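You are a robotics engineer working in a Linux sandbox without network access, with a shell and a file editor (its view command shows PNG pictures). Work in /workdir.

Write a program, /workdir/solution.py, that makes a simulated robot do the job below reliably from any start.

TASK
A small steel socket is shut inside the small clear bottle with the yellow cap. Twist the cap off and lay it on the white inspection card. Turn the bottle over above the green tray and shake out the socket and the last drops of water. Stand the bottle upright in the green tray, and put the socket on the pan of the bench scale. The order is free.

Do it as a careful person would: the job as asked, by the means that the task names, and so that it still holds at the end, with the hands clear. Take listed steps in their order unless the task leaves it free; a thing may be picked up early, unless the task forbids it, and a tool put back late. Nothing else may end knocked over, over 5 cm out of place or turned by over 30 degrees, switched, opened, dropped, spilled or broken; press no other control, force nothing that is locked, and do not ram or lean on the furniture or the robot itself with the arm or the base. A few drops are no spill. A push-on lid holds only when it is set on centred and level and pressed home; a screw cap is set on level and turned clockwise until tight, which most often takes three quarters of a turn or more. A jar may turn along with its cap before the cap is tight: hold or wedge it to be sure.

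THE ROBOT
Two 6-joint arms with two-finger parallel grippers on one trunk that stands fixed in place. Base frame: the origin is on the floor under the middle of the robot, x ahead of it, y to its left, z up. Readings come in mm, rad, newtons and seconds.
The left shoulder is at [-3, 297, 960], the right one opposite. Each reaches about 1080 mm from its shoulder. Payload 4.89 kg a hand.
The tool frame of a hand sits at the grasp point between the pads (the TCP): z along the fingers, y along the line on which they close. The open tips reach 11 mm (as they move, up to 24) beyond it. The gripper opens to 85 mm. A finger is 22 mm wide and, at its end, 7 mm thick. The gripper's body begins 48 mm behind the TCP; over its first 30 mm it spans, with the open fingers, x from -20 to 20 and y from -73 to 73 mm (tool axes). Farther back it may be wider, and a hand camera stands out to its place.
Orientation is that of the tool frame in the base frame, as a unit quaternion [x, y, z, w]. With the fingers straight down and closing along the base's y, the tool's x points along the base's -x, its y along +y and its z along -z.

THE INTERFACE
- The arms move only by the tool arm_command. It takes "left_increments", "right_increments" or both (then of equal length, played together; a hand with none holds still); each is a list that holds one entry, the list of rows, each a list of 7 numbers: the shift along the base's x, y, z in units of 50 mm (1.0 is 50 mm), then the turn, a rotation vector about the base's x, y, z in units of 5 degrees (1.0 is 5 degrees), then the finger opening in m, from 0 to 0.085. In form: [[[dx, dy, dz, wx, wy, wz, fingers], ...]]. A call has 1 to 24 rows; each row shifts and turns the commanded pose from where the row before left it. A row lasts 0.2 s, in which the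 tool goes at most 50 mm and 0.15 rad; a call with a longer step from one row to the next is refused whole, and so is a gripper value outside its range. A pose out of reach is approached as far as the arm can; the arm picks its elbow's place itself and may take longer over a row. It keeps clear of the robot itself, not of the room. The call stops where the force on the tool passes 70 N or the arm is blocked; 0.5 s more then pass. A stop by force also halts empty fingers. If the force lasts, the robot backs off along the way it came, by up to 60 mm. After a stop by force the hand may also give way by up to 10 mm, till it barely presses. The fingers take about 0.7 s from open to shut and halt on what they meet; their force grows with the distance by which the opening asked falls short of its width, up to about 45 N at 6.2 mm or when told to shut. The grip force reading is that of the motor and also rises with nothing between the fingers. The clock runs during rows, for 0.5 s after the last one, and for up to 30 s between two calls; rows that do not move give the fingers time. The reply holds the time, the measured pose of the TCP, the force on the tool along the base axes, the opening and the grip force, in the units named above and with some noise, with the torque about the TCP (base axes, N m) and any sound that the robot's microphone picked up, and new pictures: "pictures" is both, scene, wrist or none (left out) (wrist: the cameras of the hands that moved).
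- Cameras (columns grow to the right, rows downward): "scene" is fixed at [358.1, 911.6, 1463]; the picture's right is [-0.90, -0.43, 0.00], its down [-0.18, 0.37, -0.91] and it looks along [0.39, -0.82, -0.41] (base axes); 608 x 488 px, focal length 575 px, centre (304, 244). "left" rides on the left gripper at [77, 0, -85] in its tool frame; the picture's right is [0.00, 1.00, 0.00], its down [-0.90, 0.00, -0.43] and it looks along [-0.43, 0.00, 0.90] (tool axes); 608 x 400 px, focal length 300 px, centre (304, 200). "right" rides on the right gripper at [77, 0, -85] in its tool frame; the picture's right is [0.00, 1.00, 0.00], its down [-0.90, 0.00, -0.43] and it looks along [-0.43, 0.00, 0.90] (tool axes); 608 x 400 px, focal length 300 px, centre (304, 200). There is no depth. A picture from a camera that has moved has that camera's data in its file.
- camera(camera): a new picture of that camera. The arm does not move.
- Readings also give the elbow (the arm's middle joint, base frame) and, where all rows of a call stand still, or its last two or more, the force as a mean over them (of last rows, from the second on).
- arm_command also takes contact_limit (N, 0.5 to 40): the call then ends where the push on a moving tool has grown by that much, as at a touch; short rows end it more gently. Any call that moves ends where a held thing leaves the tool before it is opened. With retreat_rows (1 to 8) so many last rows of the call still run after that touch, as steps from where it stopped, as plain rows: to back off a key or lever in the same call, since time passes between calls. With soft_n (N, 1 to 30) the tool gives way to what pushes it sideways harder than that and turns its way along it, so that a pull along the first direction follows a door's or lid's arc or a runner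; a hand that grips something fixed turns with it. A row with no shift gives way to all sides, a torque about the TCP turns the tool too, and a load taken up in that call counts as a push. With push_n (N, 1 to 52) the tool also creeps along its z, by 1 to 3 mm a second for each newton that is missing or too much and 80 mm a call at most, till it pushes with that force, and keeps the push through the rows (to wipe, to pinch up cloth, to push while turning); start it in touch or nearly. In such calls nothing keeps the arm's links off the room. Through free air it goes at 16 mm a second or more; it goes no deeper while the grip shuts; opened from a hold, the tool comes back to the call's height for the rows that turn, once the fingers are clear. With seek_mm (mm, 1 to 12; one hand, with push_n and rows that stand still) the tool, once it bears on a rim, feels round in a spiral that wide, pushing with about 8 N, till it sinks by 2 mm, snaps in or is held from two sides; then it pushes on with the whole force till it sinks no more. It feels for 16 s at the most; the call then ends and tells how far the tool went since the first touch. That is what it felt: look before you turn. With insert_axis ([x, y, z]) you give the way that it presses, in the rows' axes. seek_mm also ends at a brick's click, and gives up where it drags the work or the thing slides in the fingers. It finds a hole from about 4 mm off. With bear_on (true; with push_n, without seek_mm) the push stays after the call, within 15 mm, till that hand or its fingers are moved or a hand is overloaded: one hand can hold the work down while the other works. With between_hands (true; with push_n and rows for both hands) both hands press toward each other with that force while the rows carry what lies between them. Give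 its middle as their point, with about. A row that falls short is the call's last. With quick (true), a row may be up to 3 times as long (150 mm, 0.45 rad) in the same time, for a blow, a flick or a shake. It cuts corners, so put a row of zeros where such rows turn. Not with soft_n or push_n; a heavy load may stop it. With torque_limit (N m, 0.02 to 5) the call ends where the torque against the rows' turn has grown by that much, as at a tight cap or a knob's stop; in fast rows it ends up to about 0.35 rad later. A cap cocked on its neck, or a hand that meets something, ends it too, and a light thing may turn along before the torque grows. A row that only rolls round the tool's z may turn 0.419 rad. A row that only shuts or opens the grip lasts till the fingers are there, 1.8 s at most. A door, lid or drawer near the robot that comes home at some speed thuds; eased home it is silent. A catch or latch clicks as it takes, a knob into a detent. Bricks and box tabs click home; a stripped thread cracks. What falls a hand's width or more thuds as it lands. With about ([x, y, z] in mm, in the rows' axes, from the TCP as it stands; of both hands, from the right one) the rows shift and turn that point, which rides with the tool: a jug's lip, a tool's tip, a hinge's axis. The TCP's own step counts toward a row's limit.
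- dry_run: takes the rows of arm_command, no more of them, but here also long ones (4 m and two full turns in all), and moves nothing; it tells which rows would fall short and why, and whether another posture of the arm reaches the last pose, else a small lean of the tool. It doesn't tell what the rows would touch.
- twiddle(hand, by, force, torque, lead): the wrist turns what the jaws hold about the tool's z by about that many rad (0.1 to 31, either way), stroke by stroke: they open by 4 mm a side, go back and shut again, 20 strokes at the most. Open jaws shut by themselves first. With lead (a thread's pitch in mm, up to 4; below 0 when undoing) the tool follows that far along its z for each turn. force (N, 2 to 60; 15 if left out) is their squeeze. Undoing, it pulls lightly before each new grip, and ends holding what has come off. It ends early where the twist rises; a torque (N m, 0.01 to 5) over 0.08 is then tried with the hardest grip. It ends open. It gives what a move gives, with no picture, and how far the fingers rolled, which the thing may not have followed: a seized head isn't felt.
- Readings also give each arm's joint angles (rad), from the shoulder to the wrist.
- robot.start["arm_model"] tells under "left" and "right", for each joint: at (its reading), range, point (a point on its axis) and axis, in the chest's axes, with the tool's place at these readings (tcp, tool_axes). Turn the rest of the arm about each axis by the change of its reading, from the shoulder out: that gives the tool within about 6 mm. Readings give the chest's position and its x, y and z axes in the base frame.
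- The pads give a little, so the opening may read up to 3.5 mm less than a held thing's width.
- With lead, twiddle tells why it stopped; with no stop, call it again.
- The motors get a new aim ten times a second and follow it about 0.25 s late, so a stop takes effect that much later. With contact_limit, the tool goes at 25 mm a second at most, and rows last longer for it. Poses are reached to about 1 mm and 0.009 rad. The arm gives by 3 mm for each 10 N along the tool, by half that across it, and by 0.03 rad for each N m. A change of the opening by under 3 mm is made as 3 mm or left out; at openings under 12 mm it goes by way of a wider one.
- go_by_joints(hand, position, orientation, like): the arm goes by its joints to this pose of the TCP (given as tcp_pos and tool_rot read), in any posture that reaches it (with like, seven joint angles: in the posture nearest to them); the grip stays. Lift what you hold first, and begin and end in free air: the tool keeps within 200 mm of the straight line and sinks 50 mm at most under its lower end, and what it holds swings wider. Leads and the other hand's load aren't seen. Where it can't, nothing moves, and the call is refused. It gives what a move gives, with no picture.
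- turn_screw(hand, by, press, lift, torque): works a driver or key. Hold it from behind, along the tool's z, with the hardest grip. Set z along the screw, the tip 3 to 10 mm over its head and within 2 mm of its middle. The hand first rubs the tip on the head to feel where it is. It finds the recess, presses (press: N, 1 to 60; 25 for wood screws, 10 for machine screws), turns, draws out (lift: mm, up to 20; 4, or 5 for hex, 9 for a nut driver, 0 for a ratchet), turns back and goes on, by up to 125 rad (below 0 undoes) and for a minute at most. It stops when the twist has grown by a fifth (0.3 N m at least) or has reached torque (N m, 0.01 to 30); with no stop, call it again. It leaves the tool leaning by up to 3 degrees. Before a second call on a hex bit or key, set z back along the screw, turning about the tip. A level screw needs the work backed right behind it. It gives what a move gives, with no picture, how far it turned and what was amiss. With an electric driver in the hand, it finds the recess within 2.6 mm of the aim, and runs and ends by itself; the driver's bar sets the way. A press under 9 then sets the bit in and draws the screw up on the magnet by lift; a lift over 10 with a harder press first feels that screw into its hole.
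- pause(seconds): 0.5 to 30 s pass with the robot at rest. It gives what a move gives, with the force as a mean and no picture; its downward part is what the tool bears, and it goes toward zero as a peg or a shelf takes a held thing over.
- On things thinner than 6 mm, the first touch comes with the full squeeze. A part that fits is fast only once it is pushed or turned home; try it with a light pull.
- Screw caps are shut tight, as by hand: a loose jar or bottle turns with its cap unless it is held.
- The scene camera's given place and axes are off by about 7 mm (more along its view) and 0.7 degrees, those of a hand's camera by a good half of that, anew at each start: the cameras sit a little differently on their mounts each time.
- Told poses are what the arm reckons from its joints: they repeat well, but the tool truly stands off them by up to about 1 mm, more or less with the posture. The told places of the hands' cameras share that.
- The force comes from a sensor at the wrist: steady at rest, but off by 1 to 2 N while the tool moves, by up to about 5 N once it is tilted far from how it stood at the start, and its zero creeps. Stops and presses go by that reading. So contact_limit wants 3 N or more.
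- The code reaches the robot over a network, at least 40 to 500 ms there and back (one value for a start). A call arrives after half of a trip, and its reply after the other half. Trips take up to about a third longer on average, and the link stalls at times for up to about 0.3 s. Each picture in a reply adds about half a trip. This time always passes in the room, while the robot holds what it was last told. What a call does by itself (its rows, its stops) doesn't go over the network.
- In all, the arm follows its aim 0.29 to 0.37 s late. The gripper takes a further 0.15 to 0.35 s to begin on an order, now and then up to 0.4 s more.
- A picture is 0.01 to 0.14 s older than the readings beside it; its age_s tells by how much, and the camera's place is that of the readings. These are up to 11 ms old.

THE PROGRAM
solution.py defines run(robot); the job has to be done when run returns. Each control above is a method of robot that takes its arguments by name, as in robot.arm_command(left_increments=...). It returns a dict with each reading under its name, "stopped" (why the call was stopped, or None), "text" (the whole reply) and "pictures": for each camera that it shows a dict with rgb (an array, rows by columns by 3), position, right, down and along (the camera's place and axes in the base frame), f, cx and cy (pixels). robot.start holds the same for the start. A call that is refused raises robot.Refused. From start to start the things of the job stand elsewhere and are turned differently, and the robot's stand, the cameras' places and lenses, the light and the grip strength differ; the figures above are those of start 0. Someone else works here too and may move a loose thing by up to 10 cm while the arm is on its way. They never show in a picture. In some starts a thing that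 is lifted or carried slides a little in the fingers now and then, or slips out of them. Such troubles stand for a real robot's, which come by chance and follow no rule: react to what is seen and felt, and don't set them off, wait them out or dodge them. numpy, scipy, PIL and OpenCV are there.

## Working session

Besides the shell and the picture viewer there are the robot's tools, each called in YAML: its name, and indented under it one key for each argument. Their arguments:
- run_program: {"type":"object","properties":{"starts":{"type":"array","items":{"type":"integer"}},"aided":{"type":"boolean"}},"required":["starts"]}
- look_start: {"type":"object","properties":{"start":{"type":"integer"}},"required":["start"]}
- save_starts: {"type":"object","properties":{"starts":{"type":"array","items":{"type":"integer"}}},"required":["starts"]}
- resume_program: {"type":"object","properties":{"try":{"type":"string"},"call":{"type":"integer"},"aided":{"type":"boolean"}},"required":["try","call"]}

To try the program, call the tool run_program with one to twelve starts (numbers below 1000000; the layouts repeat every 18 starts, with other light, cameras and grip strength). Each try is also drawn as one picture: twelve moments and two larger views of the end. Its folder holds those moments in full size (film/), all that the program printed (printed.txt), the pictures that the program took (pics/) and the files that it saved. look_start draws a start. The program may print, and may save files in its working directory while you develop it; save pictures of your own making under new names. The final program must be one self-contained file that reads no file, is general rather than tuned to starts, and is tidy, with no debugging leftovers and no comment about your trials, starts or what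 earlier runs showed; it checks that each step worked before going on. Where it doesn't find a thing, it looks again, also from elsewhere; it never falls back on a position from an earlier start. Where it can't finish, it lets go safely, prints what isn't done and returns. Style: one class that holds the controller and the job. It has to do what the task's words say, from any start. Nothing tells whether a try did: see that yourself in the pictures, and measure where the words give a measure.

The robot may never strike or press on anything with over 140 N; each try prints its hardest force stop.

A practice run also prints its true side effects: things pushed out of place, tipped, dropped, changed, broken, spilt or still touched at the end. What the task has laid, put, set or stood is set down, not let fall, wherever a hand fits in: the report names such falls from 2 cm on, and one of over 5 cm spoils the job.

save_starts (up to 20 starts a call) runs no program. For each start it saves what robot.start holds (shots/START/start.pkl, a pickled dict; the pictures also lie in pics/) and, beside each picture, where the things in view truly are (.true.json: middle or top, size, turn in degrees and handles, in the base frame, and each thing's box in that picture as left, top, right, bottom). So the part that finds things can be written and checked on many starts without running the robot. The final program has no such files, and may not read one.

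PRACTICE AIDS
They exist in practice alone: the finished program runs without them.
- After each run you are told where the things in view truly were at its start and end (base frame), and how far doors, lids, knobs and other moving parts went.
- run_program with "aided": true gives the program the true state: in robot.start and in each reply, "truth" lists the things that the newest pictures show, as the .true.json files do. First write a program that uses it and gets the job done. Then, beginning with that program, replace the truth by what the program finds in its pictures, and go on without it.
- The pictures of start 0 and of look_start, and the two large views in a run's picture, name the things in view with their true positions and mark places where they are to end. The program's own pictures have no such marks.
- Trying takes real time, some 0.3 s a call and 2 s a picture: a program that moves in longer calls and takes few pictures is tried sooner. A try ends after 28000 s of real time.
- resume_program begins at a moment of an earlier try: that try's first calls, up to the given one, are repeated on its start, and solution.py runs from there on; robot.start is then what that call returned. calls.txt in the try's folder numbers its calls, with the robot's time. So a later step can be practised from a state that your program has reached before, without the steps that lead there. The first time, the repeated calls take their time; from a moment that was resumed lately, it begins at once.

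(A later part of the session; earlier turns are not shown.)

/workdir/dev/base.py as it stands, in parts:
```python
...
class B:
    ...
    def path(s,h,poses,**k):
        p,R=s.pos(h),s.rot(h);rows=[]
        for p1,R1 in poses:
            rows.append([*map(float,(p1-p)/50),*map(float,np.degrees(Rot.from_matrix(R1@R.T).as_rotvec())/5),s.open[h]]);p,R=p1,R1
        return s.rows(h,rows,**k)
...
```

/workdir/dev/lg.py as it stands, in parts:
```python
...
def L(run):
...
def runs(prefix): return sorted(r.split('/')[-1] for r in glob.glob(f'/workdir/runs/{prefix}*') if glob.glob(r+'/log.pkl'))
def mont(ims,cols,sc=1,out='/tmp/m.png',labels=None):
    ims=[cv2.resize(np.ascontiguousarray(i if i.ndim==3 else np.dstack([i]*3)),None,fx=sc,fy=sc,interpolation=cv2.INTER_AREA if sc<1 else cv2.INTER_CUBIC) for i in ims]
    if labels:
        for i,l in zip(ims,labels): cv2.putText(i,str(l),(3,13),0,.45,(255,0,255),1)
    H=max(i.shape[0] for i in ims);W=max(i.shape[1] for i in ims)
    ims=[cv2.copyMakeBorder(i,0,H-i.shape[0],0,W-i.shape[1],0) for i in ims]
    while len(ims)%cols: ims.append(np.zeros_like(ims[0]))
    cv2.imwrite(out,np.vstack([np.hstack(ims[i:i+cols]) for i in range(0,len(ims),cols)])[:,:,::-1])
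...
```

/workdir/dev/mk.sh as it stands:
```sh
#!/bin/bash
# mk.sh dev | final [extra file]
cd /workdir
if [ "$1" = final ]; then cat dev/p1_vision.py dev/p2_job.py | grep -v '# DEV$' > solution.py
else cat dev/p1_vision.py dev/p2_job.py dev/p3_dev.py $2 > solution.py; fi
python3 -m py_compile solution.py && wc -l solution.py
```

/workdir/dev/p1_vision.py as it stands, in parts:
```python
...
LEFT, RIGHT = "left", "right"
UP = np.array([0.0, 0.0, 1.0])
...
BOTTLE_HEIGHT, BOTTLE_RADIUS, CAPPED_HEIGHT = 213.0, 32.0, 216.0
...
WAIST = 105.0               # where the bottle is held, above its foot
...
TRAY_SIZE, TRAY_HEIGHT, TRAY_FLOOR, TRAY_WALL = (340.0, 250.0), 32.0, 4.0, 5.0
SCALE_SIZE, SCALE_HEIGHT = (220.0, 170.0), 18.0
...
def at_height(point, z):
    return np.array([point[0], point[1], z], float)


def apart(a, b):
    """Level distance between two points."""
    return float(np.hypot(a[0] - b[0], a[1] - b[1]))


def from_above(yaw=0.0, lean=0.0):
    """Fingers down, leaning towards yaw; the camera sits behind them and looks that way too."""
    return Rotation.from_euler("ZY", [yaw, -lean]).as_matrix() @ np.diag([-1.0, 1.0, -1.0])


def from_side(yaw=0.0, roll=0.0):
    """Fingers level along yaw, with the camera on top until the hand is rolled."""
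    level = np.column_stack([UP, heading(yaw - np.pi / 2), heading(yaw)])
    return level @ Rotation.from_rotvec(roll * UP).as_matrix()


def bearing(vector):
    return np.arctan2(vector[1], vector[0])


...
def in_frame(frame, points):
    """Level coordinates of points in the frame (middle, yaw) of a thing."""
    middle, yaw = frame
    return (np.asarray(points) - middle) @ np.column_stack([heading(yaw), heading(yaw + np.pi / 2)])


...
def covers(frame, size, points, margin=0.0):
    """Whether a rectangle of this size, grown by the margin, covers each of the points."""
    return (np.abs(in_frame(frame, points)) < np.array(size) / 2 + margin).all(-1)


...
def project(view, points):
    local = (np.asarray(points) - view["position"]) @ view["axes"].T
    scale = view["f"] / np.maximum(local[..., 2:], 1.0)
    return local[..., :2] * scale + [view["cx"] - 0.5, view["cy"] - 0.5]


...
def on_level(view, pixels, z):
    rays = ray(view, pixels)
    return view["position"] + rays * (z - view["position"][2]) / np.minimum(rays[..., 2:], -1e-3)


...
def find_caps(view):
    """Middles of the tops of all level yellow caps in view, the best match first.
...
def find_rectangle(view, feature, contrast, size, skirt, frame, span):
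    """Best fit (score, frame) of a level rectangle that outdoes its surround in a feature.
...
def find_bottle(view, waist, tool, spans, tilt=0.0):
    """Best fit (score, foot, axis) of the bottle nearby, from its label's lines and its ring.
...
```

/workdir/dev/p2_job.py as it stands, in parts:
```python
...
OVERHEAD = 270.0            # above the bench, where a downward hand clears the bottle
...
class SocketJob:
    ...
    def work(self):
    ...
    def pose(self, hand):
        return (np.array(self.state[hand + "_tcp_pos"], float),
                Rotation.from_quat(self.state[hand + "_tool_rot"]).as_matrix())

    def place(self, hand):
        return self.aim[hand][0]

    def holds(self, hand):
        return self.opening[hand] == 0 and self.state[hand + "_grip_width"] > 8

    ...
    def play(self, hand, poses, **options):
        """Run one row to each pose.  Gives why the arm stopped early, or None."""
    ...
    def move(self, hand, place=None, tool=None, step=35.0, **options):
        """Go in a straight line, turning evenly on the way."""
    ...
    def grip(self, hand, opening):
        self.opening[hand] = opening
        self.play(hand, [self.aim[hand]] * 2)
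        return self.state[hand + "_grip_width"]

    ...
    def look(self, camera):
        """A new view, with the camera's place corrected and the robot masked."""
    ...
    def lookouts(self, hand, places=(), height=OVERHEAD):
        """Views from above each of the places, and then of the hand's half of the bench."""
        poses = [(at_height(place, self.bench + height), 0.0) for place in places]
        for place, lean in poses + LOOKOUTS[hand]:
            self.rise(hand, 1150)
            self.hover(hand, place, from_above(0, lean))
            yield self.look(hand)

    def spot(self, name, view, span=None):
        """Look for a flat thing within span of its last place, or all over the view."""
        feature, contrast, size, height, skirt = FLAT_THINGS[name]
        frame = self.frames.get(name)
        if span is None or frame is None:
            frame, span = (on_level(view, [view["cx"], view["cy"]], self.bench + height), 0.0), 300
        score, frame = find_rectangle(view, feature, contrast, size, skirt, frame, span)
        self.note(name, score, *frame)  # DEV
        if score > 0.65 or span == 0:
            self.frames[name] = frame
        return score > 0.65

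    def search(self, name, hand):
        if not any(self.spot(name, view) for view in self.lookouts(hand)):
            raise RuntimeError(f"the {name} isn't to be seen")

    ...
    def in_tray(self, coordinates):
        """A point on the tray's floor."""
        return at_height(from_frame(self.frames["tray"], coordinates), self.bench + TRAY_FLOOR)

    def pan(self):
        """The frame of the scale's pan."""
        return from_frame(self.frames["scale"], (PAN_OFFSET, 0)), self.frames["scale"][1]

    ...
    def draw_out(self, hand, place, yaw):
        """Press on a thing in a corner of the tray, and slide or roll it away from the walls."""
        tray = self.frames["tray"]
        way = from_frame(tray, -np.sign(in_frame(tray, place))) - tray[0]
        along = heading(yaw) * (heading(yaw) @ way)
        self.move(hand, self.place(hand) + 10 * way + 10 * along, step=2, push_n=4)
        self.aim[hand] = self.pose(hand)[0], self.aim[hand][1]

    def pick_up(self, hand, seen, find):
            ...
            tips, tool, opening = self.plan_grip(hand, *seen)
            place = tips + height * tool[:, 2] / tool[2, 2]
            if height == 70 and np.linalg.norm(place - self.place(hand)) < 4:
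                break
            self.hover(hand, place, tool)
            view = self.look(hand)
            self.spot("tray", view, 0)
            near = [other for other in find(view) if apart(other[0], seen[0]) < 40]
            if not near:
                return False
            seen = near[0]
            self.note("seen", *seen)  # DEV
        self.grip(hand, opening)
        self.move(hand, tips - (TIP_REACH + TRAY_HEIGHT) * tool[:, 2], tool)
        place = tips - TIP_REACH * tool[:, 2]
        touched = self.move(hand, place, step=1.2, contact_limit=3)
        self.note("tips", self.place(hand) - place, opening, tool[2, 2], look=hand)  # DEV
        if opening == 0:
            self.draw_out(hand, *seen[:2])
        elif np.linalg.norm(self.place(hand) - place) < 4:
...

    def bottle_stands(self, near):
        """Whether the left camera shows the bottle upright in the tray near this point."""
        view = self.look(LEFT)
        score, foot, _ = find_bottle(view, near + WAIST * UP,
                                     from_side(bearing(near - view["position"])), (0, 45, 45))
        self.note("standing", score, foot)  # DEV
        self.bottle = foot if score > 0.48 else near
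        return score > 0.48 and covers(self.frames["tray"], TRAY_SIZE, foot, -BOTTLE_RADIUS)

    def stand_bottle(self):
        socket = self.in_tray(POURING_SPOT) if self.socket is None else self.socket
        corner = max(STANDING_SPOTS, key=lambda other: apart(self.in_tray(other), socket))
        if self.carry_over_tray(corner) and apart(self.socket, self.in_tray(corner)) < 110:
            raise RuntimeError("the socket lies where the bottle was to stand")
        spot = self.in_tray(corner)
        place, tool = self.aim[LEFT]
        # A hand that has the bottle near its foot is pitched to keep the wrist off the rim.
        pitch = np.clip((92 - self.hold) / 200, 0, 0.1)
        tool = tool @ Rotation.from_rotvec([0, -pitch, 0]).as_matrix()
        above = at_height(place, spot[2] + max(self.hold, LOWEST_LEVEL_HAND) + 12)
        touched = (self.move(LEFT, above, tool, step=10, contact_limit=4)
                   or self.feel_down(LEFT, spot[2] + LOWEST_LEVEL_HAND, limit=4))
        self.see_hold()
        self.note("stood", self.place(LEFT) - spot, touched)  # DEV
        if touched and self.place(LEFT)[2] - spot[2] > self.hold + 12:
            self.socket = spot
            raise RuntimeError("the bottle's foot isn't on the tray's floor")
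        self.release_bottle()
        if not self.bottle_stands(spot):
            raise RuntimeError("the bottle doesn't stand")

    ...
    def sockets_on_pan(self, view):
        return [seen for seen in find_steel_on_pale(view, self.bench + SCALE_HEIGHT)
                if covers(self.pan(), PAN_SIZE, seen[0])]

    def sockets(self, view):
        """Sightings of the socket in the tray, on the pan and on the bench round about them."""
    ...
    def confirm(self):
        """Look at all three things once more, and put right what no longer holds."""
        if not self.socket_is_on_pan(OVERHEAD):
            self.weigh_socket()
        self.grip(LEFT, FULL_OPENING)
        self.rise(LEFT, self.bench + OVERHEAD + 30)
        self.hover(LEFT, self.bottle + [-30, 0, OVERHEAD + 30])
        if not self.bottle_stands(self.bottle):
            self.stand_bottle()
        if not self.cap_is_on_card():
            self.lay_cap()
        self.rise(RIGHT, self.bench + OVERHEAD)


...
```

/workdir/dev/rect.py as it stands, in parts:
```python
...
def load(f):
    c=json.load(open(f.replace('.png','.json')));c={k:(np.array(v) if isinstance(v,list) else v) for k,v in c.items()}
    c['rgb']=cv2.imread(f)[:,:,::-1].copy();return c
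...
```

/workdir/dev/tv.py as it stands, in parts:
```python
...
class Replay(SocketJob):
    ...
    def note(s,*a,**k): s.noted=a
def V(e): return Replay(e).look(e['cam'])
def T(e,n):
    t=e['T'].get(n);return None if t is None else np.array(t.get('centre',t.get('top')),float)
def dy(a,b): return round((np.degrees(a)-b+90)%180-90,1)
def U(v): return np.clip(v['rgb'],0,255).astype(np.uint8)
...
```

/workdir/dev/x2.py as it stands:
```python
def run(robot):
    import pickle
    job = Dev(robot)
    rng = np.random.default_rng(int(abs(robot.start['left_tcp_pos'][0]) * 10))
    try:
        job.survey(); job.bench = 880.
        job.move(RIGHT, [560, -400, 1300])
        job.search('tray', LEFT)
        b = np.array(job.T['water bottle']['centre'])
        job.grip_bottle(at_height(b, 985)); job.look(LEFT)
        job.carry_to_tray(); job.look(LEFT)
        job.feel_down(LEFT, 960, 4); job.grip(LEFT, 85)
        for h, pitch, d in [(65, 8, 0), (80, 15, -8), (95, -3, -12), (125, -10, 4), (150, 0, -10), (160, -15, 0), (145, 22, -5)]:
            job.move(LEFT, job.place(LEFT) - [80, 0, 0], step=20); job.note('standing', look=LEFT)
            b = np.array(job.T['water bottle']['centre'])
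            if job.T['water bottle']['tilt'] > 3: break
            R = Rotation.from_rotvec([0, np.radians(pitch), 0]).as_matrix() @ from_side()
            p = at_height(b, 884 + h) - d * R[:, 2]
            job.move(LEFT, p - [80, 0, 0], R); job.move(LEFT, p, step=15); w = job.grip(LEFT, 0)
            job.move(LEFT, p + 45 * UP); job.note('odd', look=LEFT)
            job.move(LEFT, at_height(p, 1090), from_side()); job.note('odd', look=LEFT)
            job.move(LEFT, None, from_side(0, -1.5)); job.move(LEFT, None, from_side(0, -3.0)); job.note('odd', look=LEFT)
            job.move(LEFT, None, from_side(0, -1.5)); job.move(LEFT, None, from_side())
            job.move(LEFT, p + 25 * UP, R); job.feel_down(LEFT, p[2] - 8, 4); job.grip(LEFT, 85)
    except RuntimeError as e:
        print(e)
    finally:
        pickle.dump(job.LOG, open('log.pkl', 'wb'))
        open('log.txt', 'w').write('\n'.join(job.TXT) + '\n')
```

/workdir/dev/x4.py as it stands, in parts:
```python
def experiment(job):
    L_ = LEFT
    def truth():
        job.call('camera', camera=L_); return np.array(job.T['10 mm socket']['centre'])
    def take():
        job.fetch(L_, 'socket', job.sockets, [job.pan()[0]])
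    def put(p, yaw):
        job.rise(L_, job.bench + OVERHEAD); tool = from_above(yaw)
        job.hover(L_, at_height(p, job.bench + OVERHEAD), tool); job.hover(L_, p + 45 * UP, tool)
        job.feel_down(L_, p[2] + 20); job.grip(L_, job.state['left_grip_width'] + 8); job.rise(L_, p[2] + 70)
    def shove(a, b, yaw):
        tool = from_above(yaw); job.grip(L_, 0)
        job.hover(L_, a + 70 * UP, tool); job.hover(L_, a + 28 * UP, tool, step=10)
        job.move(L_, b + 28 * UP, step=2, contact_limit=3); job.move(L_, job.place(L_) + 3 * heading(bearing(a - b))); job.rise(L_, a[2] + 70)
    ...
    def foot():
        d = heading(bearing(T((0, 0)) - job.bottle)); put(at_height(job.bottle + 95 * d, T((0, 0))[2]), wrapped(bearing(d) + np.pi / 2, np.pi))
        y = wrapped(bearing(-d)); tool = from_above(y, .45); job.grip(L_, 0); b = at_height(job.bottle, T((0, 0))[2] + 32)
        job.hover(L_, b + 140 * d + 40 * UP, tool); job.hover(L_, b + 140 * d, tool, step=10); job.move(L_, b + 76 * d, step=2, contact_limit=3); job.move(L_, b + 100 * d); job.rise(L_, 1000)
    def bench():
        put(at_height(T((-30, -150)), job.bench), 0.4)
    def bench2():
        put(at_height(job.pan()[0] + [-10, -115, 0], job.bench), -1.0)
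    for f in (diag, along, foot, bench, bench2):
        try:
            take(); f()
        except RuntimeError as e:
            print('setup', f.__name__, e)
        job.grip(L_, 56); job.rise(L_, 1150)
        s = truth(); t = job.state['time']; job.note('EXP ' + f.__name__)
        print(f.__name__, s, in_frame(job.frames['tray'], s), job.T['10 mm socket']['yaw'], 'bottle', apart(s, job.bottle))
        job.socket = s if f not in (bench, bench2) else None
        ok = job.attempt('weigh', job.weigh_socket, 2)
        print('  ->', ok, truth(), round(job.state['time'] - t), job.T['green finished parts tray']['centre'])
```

```bash
cd /workdir; grep -v "note tray\|note scale\|hover/lookouts\|water bottle\|truth lid\|truth card" runs/023_start7/log.txt | awk '/EXP bench$/{f=1} f' | cut -c1-130 | head -40; cd dev; cat > /tmp/a.py <<'E'
import sys;sys.path.insert(0,'/workdir/dev')
from tv import *
ims=[];lab=[];seen=set()
for i,e in enumerate(L('023_start7')):
    s=T(e,'10 mm socket')
    if s is None or e['cam']!='left' or s[2]>910 or s[2]==892 or not e['tag'].startswith(('pick_up','lookouts/fetch','socket_is')): continue
    key=(*np.round(e['pic']['position']/20).tolist(),*s.tolist())
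    if key in seen: continue
    seen.add(key)
    R=Replay(e);v=V(e);p=project(v,s).astype(int)
    if not(25<p[0]<583 and 25<p[1]<375) or not v['clear'][p[1],p[0]]: continue
    f=R.sockets(v);d=[apart(x[0],s) for x in f];ok=d and min(d)<5 and abs(dy(f[np.argmin(d)][1],e['T']['10 mm socket']['yaw']))<15
    print(i,round(v['position'][2]-s[2]),'ok' if ok else 'BAD',np.round(d),end='; ')
    if not ok or s[2]<890:
        k=round(30*300/np.linalg.norm(v['position']-s));c=cv2.getRectSubPix(U(v),(2*k,2*k),tuple(map(float,p)));ims.append(cv2.resize(c,(150,150)));lab.append(f"{i} {'ok' if ok else ''}")
mont(ims,8,labels=lab)
E
python3 /tmp/a.py
```

```text
   note EXP bench
374 1024.0 hover/weigh_socket right [ 600.2 -339.9 1280. ] w 56.0 F [-0.7, 0.0, -0.9]  
377 1028.0 grip/fetch left [ 674.3  300.9 1180.9] w 56.0 F [0.1, 0.1, 0.0]  
380 1033.2 hover/pick_up left [ 762.2  160.8 1153.6] w 56.0 F [0.0, 0.6, 0.2]  
   note seen [763.7 160.5 880.4] -2.61 28.0 17.0
382 1037.6 hover/pick_up left [ 757.   157.  1004.6] w 56.0 F [0.3, 0.3, 0.5]  
   note seen [761.4 159.3 880.4] -2.77 28.0 17.0
384 1042.0 hover/pick_up left [760.8 159.9 954.3] w 56.0 F [0.4, 0.4, 0.3]  
   note seen [761.7 161.8 880.4] -2.46 28.0 17.0
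386 1046.6 hover/pick_up left [755.  157.1 954.6] w 56.0 F [0.3, 0.5, 0.1]  
   note seen [763.1 158.2 880.4] -2.82 28.0 17.0
388 1051.4 hover/pick_up left [763.2 158.7 954.2] w 56.0 F [0.1, 0.2, 0.3]  
   note seen [762.2 162.3 880.4] -2.47 28.0 17.0
390 1053.7 grip/pick_up left [763.2 158.6 954.2] w 48.0 F [0.3, 0.3, 0.0]  
391 1054.7 pick_up/fetch left [763.  158.3 940.7] w 48.0 F [0.3, 0.2, 0.4]  
392 1060.2 pick_up/fetch left [763.5 158.5 911.8] w 48.0 F [0.3, 0.5, 0.5]  
393 1061.6 pick_up/fetch left [763.4 158.5 907.8] w 48.0 F [0.3, 0.5, 0.2]  
   note tips [0. 0. 0.] 48.0 -1.0
395 1062.8 pick_up/fetch left [763.4 158.5 907.8] w 48.0 F [0.3, 0.2, 0.3]  
396 1064.6 grip/pick_up left [763.4 158.5 907.8] w 28.0 F [0.3, 0.4, 0.1]  
397 1066.3 rise/fetch left [763.3 158.5 957.6] w 0.0 F [0.3, 0.1, 0.1] stopped in row 5 (left hand): the held thing left the tool;
398 1067.5 rise/fetch left [763.3 158.5 957.4] w 0.0 F [0.2, 0.1, -0.1]  
399 1068.5 hover/weigh_socket right [ 600.2 -340.1 1280. ] w 56.0 F [0.0, 0.3, -0.6]  
400 1070.9 rise/lookouts left [ 763.6  158.2 1149.8] w 0.0 F [0.3, 0.5, -0.2]  
      [117] truth 10 mm socket [759. 161. 888.] yaw 99.0 tilt 90
403 1076.8 grip/fetch left [ 672.4  304.5 1180.5] w 56.0 F [0.5, 0.1, -0.2]  
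406 1082.5 hover/pick_up left [ 759.9  163.4 1153.1] w 56.0 F [0.1, 0.3, 0.3]  
   note seen [760.9 162.4 880.4] -2.96 28.0 17.0
408 1085.0 hover/pick_up left [ 761.2  162.2 1002.8] w 56.0 F [0.2, 0.4, 0.4]  
   note seen [759.4 164.4 880.4] -2.89 28.0 17.0
410 1086.8 hover/pick_up left [761.6 160.5 953.1] w 56.0 F [0.5, 0.1, 0.4]  
   note seen [759.1 165.2 880.4] -2.86 28.0 17.0
412 1089.0 grip/pick_up left [761.5 160.7 952.7] w 48.0 F [0.4, 0.3, 0.6]  
413 1090.0 pick_up/fetch left [761.7 160.7 938.9] w 48.0 F [0.2, 0.4, 0.2]  
414 1095.6 pick_up/fetch left [761.6 160.8 910.6] w 48.0 F [0.4, 0.6, 0.6]  
415 1097.0 pick_up/fetch left [761.5 161.  906.5] w 48.0 F [0.0, 0.3, 0.1]  
   note tips [0. 0. 0.] 48.0 -1.0
417 1098.2 pick_up/fetch left [761.5 161.  906.7] w 48.0 F [0.0, 0.3, 0.2]  
418 1099.7 grip/pick_up left [761.5 161.  906.7] w 28.0 F [0.1, 0.0, 0.5]  
419 1101.5 rise/fetch left [761.3 160.9 955.5] w 28.0 F [0.1, 0.1, -0.5]  
1 329 BAD [2.]; 2 349 BAD [3.]; 3 200 BAD [3.]; 4 150 BAD [1.]; 24 226 BAD [2.]; 26 328 BAD [2.]; 27 349 BAD [3.]; 28 200 BAD [3.]; 29 149 BAD [2.]; 55 227 BAD [2.]; 57 328 BAD [2.]; 58 349 BAD [2.]; 59 198 BAD [  2. 198.]; 60 149 BAD [49.]; 61 420 BAD [4.]; 62 349 BAD [2.]; 65 420 BAD [  2. 344. 199. 198.]; 68 332 BAD [3.]; 69 294 BAD [8.]; 70 421 BAD [9.]; 80 328 BAD [4.]; 84 146 BAD [2.]; 85 147 BAD []; 92 326 BAD [8.]; 93 346 BAD []; 98 145 BAD [2.]; 101 227 BAD [1.]; 103 328 BAD [2.]; 104 349 BAD [2.]; 105 199 BAD [1.]; 106 150 BAD [1.]; 110 346 BAD [3.]; 111 349 BAD [3.]; 112 200 BAD [1.]; 113 151 BAD [4.]; 114 151 BAD [1.]; 118 346 BAD [2.]; 119 349 BAD [2.]; 120 199 BAD [3.]; 121 149 BAD [4.]; 124 227 BAD [2.]; 126 329 BAD [3.]; 127 350 BAD [2.]; 128 199 BAD [2.]; 129 150 BAD [3.]; 133 347 BAD []; 134 348 BAD [8.]; 135 350 BAD [2.];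 136 200 BAD [3.]; 137 150 BAD []; 141 347 BAD [5.]; 142 349 BAD [3.]; 145 438 BAD [10.]; 149 439 BAD [441.   7.]; 166 148 BAD []; 175 147 BAD []; 
```

View /tmp/m.png

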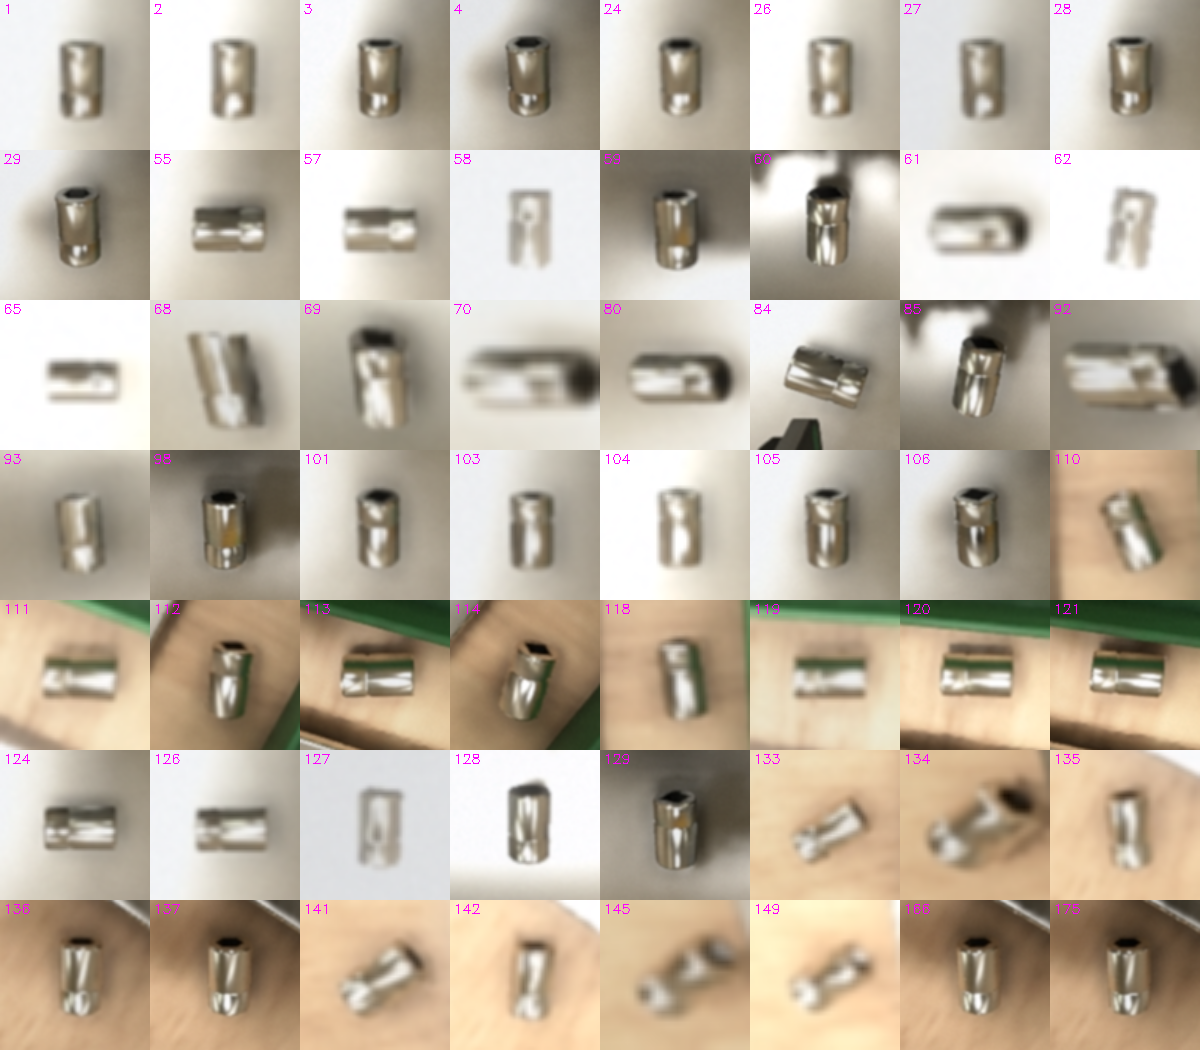

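```bash
cd /workdir; for d in runs/011* runs/012* runs/017* runs/021* runs/022*; do echo -n "$(basename $d): "; awk '/grip_bottle\//{exit} /truth (water bottle|card|green|bench scale pan)/{print}' $d/log.txt | sed 's/.*truth //; s/ \[/[/; s/ yaw.*//' | awk -F'[' '{n[$1]++; v[$1]=v[$1]"["$2} END{for(k in n) if(n[k]>1) printf "%s %s ", k, v[k]}'; echo; done | grep "\[" ; grep -n -B8 -A8 "left the tool" runs/012_start8/log.txt | cut -c1-150 | head -40
```

```text
34-30 73.3 rise/open_bottle right [ 722.3 -369.8 1188. ] w 31.2 F [0.1, 0.7, -0.3]  
35-31 78.2 open_bottle/_run_code right [ 722.3 -369.6 1188.7] w 31.2 F [0.0, 0.3, -0.6]  
36-32 80.0 rise/carry_to_tray left [ 719.2 -366.4 1034. ] w 58.9 F [0.2, -0.1, -0.9]  
37-33 85.5 carry_to_tray/lay_cap left [ 695.   229.1 1034.5] w 58.4 F [0.0, -0.2, -2.8]  
38-34 86.8 carry_to_tray/lay_cap left [ 691.7  303.5 1035.2] w 58.4 F [-0.5, -0.4, -2.1]  
39-      [9] truth water bottle [ 693.  304. 1033.] yaw 45.0 tilt 1
40-      [9] truth lid [ 723. -370. 1170.] yaw 180.0 tilt 1
41-   note card 1.0 [ 706.2 -205.4  882.7] -1.57
42:36 94.5 hover/settle_over right [ 705.8 -206.4 1083.4] w 0.0 F [0.8, -0.2, -0.3] stopped in row 6 (right hand): the held thing left the tool; the c
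43-37 95.6 hover/settle_over right [ 705.8 -206.4 1083.4] w 0.0 F [0.6, -0.4, -0.3]  
44-38 96.5 carry_to_tray/lay_cap left [ 691.8  303.2 1035. ] w 58.4 F [-0.2, -0.6, -2.2]  
45-39 97.4 carry_to_tray/lay_cap left [ 691.8  303.2 1035. ] w 58.4 F [-0.2, -0.3, -2.4]  
46-40 98.4 carry_to_tray/lay_cap left [ 691.8  303.2 1035. ] w 58.4 F [-0.2, -0.4, -2.3]  
47-      [10] truth lid [ 724. -246.  889.] yaw 160.0 tilt 0
48-   note final
```

```bash
cd /workdir/dev; python3 - <<'E'
s=open('p2_job.py').read()
s=s.replace('''        self.move(hand, self.place(hand) + 10 * way + 10 * along, step=2, push_n=4)
        self.aim[hand] = self.pose(hand)[0], self.aim[hand][1]
''','''        start, tool = self.aim[hand]
        self.play(hand, [(start + step * (way + along), tool) for step in range(1, 11)], push_n=4)
        self.aim[hand] = self.pose(hand)[0], tool
''')
s=s.replace('''            if not near:
                return False
            seen = near[0]
''','''            if not near and height > 70:
                return False
            seen = near[0] if near else seen        # close up, the hand's shadow may hide it
''')
open('p2_job.py','w').write(s)
import pickle
M={tuple(round(x) for x in pickle.load(open(f'/workdir/shots/{n}/start.pkl','rb'))['left_tcp_pos']):n for n in range(38)}
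print(len(M))
x4=open('x4.py').read()
x4=x4.replace("def experiment(job):","def experiment(job, names):").replace("for f in (diag, along, foot, bench, bench2):","""def far():
        c = -np.sign(in_frame(job.frames['tray'], job.bottle)[1]); put(T((105, 80 * c)), ty); shove(T((105, 55 * c)), T((105, 93 * c)), ty); shove(T((75, 104 * c)), T((120, 104 * c)), ty)
    def bench3():
        put(at_height(job.pan()[0] + [-60, 112, 0], job.bench), 1.2)
    for f in [dict(diag=diag, along=along, foot=foot, bench=bench, bench2=bench2, far=far, bench3=bench3)[n] for n in names]:""").replace("(bench, bench2) else","(bench, bench2, bench3) else").replace("tool = from_above(yaw); job.grip(L_, 0)","tool = from_above(yaw, .3 if a[0] > 820 else 0); job.grip(L_, 0)")
open('x5.py','w').write(f'''
STARTS = {M!r}
'''+x4+'''
class Faulty(Dev):
    fault = None
    def follow(self, hand, poses, **options):
        import inspect
        names = [f.function for f in inspect.stack(0)[1:8]]
        if self.fault and hand == self.fault[0] and self.holds(hand) and self.fault[1] in names:
            for k, p in enumerate(poses):
                if self.fault[2](self, p, (k + 1) / len(poses)):
                    self.fault = None
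                    self.play(hand, poses[:k + 1])
                    self.grip(hand, min(85, self.state[hand + '_grip_width'] + 16)); self.grip(hand, 0)
                    self.note('DROP', self.place(hand)); print('DROP at', self.place(hand))
                    if not self.holds(hand): raise RuntimeError('lost (injected)')
                    poses = poses[k + 1:] or [p]
                    break
        return super().follow(hand, poses, **options)
FAULTS = {28: (RIGHT, 'unscrew', lambda s, p, f: f == 1), 29: (RIGHT, 'open_bottle', lambda s, p, f: p[0][2] > s.bench + 300),
          30: (RIGHT, 'settle_over', lambda s, p, f: f > .6), 31: (RIGHT, 'settle_over', lambda s, p, f: p[0][2] < s.bench + 100),
          32: (LEFT, 'carry_round_bottle', lambda s, p, f: not covers(s.frames['tray'], TRAY_SIZE, p[0], -12)),
          33: (LEFT, 'carry_round_bottle', lambda s, p, f: covers(s.frames['scale'], SCALE_SIZE, p[0], 15)),
          34: (LEFT, 'settle_over', lambda s, p, f: f == 1),
          37: (LEFT, 'empty_bottle', lambda s, p, f: bearing(p[1][2]) > 1.15)}
def run(robot):
    n = min(STARTS.items(), key=lambda kv: np.linalg.norm(np.subtract(kv[0], robot.start['left_tcp_pos'])))[1]
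    job = Faulty(robot); job.fault = FAULTS.get(n)
    try:
        job.work()
        if n == 35: experiment(job, ['foot', 'far'])
        if n == 36: experiment(job, ['bench2', 'bench3'])
        if n == 37:
            for v in job.lookouts(RIGHT, [job.in_tray((0, -150))]): break
        job.note('final', look='scene')
    finally:
        pickle.dump(job.LOG, open('log.pkl', 'wb'))
        open('log.txt', 'w').write('\\n'.join(job.TXT) + '\\n')
''')
E
./mk.sh dev dev/x5.py; python3 lint.py | grep undef; cat t6.py | head -30
```

```text
38
1206 solution.py
undefined set()
from t2 import *
es=[e for r in runs('011')+runs('012') for e in L(r) if e['cam']=='right' and ('cap' in e['tag'] or 'lookouts' in e['tag'] or e['tag']=='survey')]
es+=[e for r in runs('006') for e in old(r) if e['cam']=='right']
D=[]
for e in es:
    lid=T(e,'lid')
    if lid is None or e['opening'][RIGHT]==0 and e['st']['right_grip_width']>8: continue
    v=V(e);q=project(v,lid+5*UP).astype(int)
    if not(20<q[0]<588 and 20<q[1]<380) or not v['clear'][q[1],q[0]]: continue
    D.append((e,v,lid,q))
if __name__=='__main__':
  import collections
  st=collections.defaultdict(list)
  for e,v,lid,q in D:
    y=yellowness(v);plain=np.median(y[v['clear']]);rgb=v['rgb'][q[1]-2:q[1]+3,q[0]-2:q[0]+3].reshape(-1,3).mean(0)
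    caps=find_caps(v);d=[np.linalg.norm(c-lid-6.5*UP) for c in caps]
    st[e['run']].append((plain,y[q[1]-2:q[1]+3,q[0]-2:q[0]+3].mean(),*rgb,*np.median(v['rgb'][v['clear']],0)))
    if not d or min(d)>15 or len(d)>1: print(e['run'],e['tag'],np.round(d),'plain %.2f cap %.2f'%st[e['run']][-1][:2],rgb)
  for r,x in st.items():
    x=np.array(x);print(r,len(x),'plain %.2f..%.2f cap %.2f..%.2f'%(x[:,0].min(),x[:,0].max(),x[:,1].min(),x[:,1].max()),x[:,2:].mean(0))
```

```bash
cd /workdir/dev; cat > reg.py <<'E'
# offline regression of the detectors on logged runs
from tv import *
import sys,collections
from multiprocessing import Pool
NAMES={'card':'card','scale':'bench scale','tray':'green finished parts tray'}
def one(r):
    S=collections.defaultdict(list);bad=[]
    for i,e in enumerate(L(r)):
        if e['cam']=='scene' or e['tag']=='start' or e['tag'].startswith('see_hold'): continue
        R=Replay(e);v=V(e);tag=e['tag'];lid=T(e,'lid')
        if e['cam']==RIGHT and lid is not None and not R.holds(RIGHT) and tag.startswith(('centre','cap_is','pick_up','lookouts')):
            q=project(v,lid+5*UP).astype(int)
            if 20<q[0]<588 and 20<q[1]<380 and v['clear'][q[1],q[0]]:
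                d=[np.linalg.norm(c-lid-6.5*UP) for c in find_caps(v)];S['cap'].append(min(d,default=999))
                if not d or d[0]>20 or len(d)>1: bad.append((i,'cap',np.round(d).tolist()))
        name={'settle_over/lay_cap':'card','settle_over/weigh_socket':'scale'}.get(tag) or {'cap_is_on_card':'card','socket_is_on_pan':'scale','watch_tray':'tray'}.get(tag.split('/')[0])
        if name and name in R.frames and T(e,NAMES[name]) is not None:
            R.spot(name,v,130);S[name].append(R.noted[1]);S[name+'_err'].append(apart(R.noted[2],T(e,NAMES[name])))
        if tag.startswith('socket_is_on_pan') and T(e,'10 mm socket') is not None:
            d=[apart(x[0],T(e,'10 mm socket')) for x in R.sockets_on_pan(v)];S['pan'].append(min(d,default=999))
            if len(d)!=1: bad.append((i,'pan',d))
        if tag.startswith('bottle_stands'):
            b=at_height(T(e,'water bottle'),884);R.bottle_stands(b+[3,-2,0]);S['stand_'+tag[14:19]].append(R.noted[1])
    return r,dict(S),bad
if __name__=='__main__':
    A=collections.defaultdict(list)
    for r,S,bad in Pool(2).map(one,[r for p in sys.argv[1:] for r in runs(p)]):
        if bad: print(r,bad)
        for k in S: A[k]+=S[k]
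    for k,x in A.items(): print(k,len(x),np.percentile(x,[0,10,50,90,100]).round(2).tolist())
E
time python3 reg.py 022
```

```text
cap 61 [0.34, 0.92, 2.91, 7.72, 11.21]
card 46 [0.81, 0.85, 1.0, 1.0, 1.0]
card_err 46 [0.1, 0.27, 1.08, 2.37, 2.87]
tray 47 [0.65, 0.67, 0.88, 0.95, 0.96]
tray_err 47 [0.38, 1.6, 3.71, 9.34, 11.2]
stand_stand 12 [1.02, 1.09, 1.23, 1.31, 1.33]
scale 30 [0.81, 0.85, 0.91, 0.99, 1.0]
scale_err 30 [0.33, 0.56, 1.67, 2.79, 3.95]
pan 20 [0.46, 0.75, 2.3, 3.6, 4.4]
stand_confi 10 [0.54, 0.54, 0.63, 0.68, 0.7]
real	0m46.596s
user	1m25.857s
sys	0m3.683s
```

```bash
cd /workdir/dev; python3 - <<'E'
s=open('p2_job.py').read()
old=s[s.index('        frame = self.frames.get(name)\n'):s.index('    def search(self')]
new='''        last = self.frames.get(name)
        if span is None or last is None:
            last, span = (on_level(view, [view["cx"], view["cy"]], self.bench + height), 0.0), 300
        score, frame = find_rectangle(view, feature, contrast, size, skirt, last, span)
        self.note(name, score, *frame)  # DEV
        # Less of it need show where it hasn't moved.
        found = score > (0.5 if name in self.frames and apart(frame[0], last[0]) < 12 else 0.65)
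        if found or span == 0:
            self.frames[name] = frame
        return found

'''
open('p2_job.py','w').write(s.replace(old,new))
E
cat > /tmp/a.py <<'E'
import sys;sys.path.insert(0,'/workdir/dev')
from tv import *
from multiprocessing import Pool
def one(r):
    out={}
    for e in L(r):
        if e['tag'] in('lookouts/weigh_socket','bottle_stands/confirm','socket_is_on_pan/confirm') and e['tag'] not in out and e['bottle'] is not None:
            R=Replay(e);b=e['bottle'];R.bottle_stands(b);p=R.noted[1];err=apart(R.noted[2],b);a=[]
            for d in([-110,0,0],[0,110,0],[0,-110,0]): R.bottle_stands(b+d);a.append(R.noted[1])
            out[e['tag']]=(round(p,2),round(err),round(max(a),2),(b-e['pic']['position'])[:2].round().tolist())
    return r,out
for r,o in Pool(2).map(one,runs('022')): print(r,*[f'{k[:6]} {float(v[0])} e{v[1]} abs {float(v[2])} {v[3]}' for k,v in o.items()])
E
python3 /tmp/a.py
```

```text
022_start10 lookou 0.67 e2 abs 0.3 [200.0, 65.0]
022_start13 lookou 0.65 e5 abs 0.37 [216.0, -74.0] socket 0.36 e36 abs 0.39 [305.0, 211.0] bottle 0.73 e4 abs 0.3 [198.0, -19.0]
022_start14 lookou 0.64 e1 abs 0.3 [211.0, 76.0] socket 0.52 e0 abs 0.3 [300.0, 338.0] bottle 0.59 e4 abs 0.25 [174.0, 0.0]
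022_start18 lookou 0.61 e2 abs 0.51 [220.0, -65.0] socket 0.44 e2 abs 0.32 [261.0, 223.0] bottle 0.62 e2 abs 0.41 [151.0, -9.0]
022_start21 lookou 0.62 e5 abs 0.52 [215.0, -71.0] socket 0.39 e2 abs 0.26 [229.0, 179.0] bottle 0.62 e3 abs 0.48 [130.0, -6.0]
022_start23 lookou 0.73 e0 abs 0.45 [218.0, -69.0] socket 0.55 e1 abs 0.3 [244.0, 184.0] bottle 0.71 e2 abs 0.47 [144.0, -9.0]
022_start24 lookou 0.61 e2 abs 0.52 [217.0, -68.0] socket 0.73 e7 abs 0.32 [256.0, 214.0] bottle 0.68 e1 abs 0.48 [151.0, -9.0]
022_start25 lookou 0.57 e4 abs 0.41 [230.0, -48.0] socket 0.36 e2 abs 0.3 [277.0, 215.0] bottle 0.55 e3 abs 0.41 [170.0, -13.0]
022_start26 lookou 0.54 e2 abs 0.49 [190.0, -76.0] socket 0.66 e2 abs 0.27 [203.0, 212.0] bottle 0.54 e1 abs 0.46 [106.0, -1.0]
022_start27 lookou 0.67 e1 abs 0.51 [220.0, -65.0] socket 0.54 e1 abs 0.34 [259.0, 218.0] bottle 0.69 e2 abs 0.48 [162.0, -15.0]
022_start7 lookou 0.56 e3 abs 0.45 [222.0, -51.0] socket 0.47 e6 abs 0.32 [273.0, 216.0] bottle 0.61 e2 abs 0.44 [165.0, -13.0]
022_start8 lookou 0.6 e3 abs 0.41 [220.0, 59.0]
```

```bash
cd /workdir/dev; python3 - <<'E'
s=open('p2_job.py').read()
old=s[s.index('    def bottle_stands(self'):s.index('    def stand_bottle(self')]
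new='''    def bottle_stands(self, near, span):
        """Whether the left camera shows the bottle upright in the tray, within span of a point."""
        view = self.look(LEFT)
        score, foot, _ = find_bottle(view, near + WAIST * UP,
                                     from_side(bearing(near - view["position"])), (0, span, span))
        self.note("standing", score, foot)  # DEV
        found = score > 0.38 + span / 400       # a wider search finds better fits by chance
        self.bottle = foot if found else near
        return found and covers(self.frames["tray"], TRAY_SIZE, foot, -BOTTLE_RADIUS / 2)

'''
s=s.replace(old,new).replace("self.bottle_stands(spot)","self.bottle_stands(spot, 45)").replace("self.bottle_stands(self.bottle)","self.bottle_stands(self.bottle, 12)").replace("self.bottle + [-30, 0, OVERHEAD + 30]","self.bottle + [-80, 0, OVERHEAD + 30]")
open('p2_job.py','w').write(s)
E
sed -i 's/R.bottle_stands(b+\[3,-2,0\])/R.bottle_stands(b+[3,-2,0],12 if "confirm" in tag else 45)/' reg.py; ./mk.sh dev dev/x5.py; python3 lint.py | grep "undef\|unknown"
```

```text
1209 solution.py
undefined set()
unknown attrs set() unused {'work', '__init__'}
```

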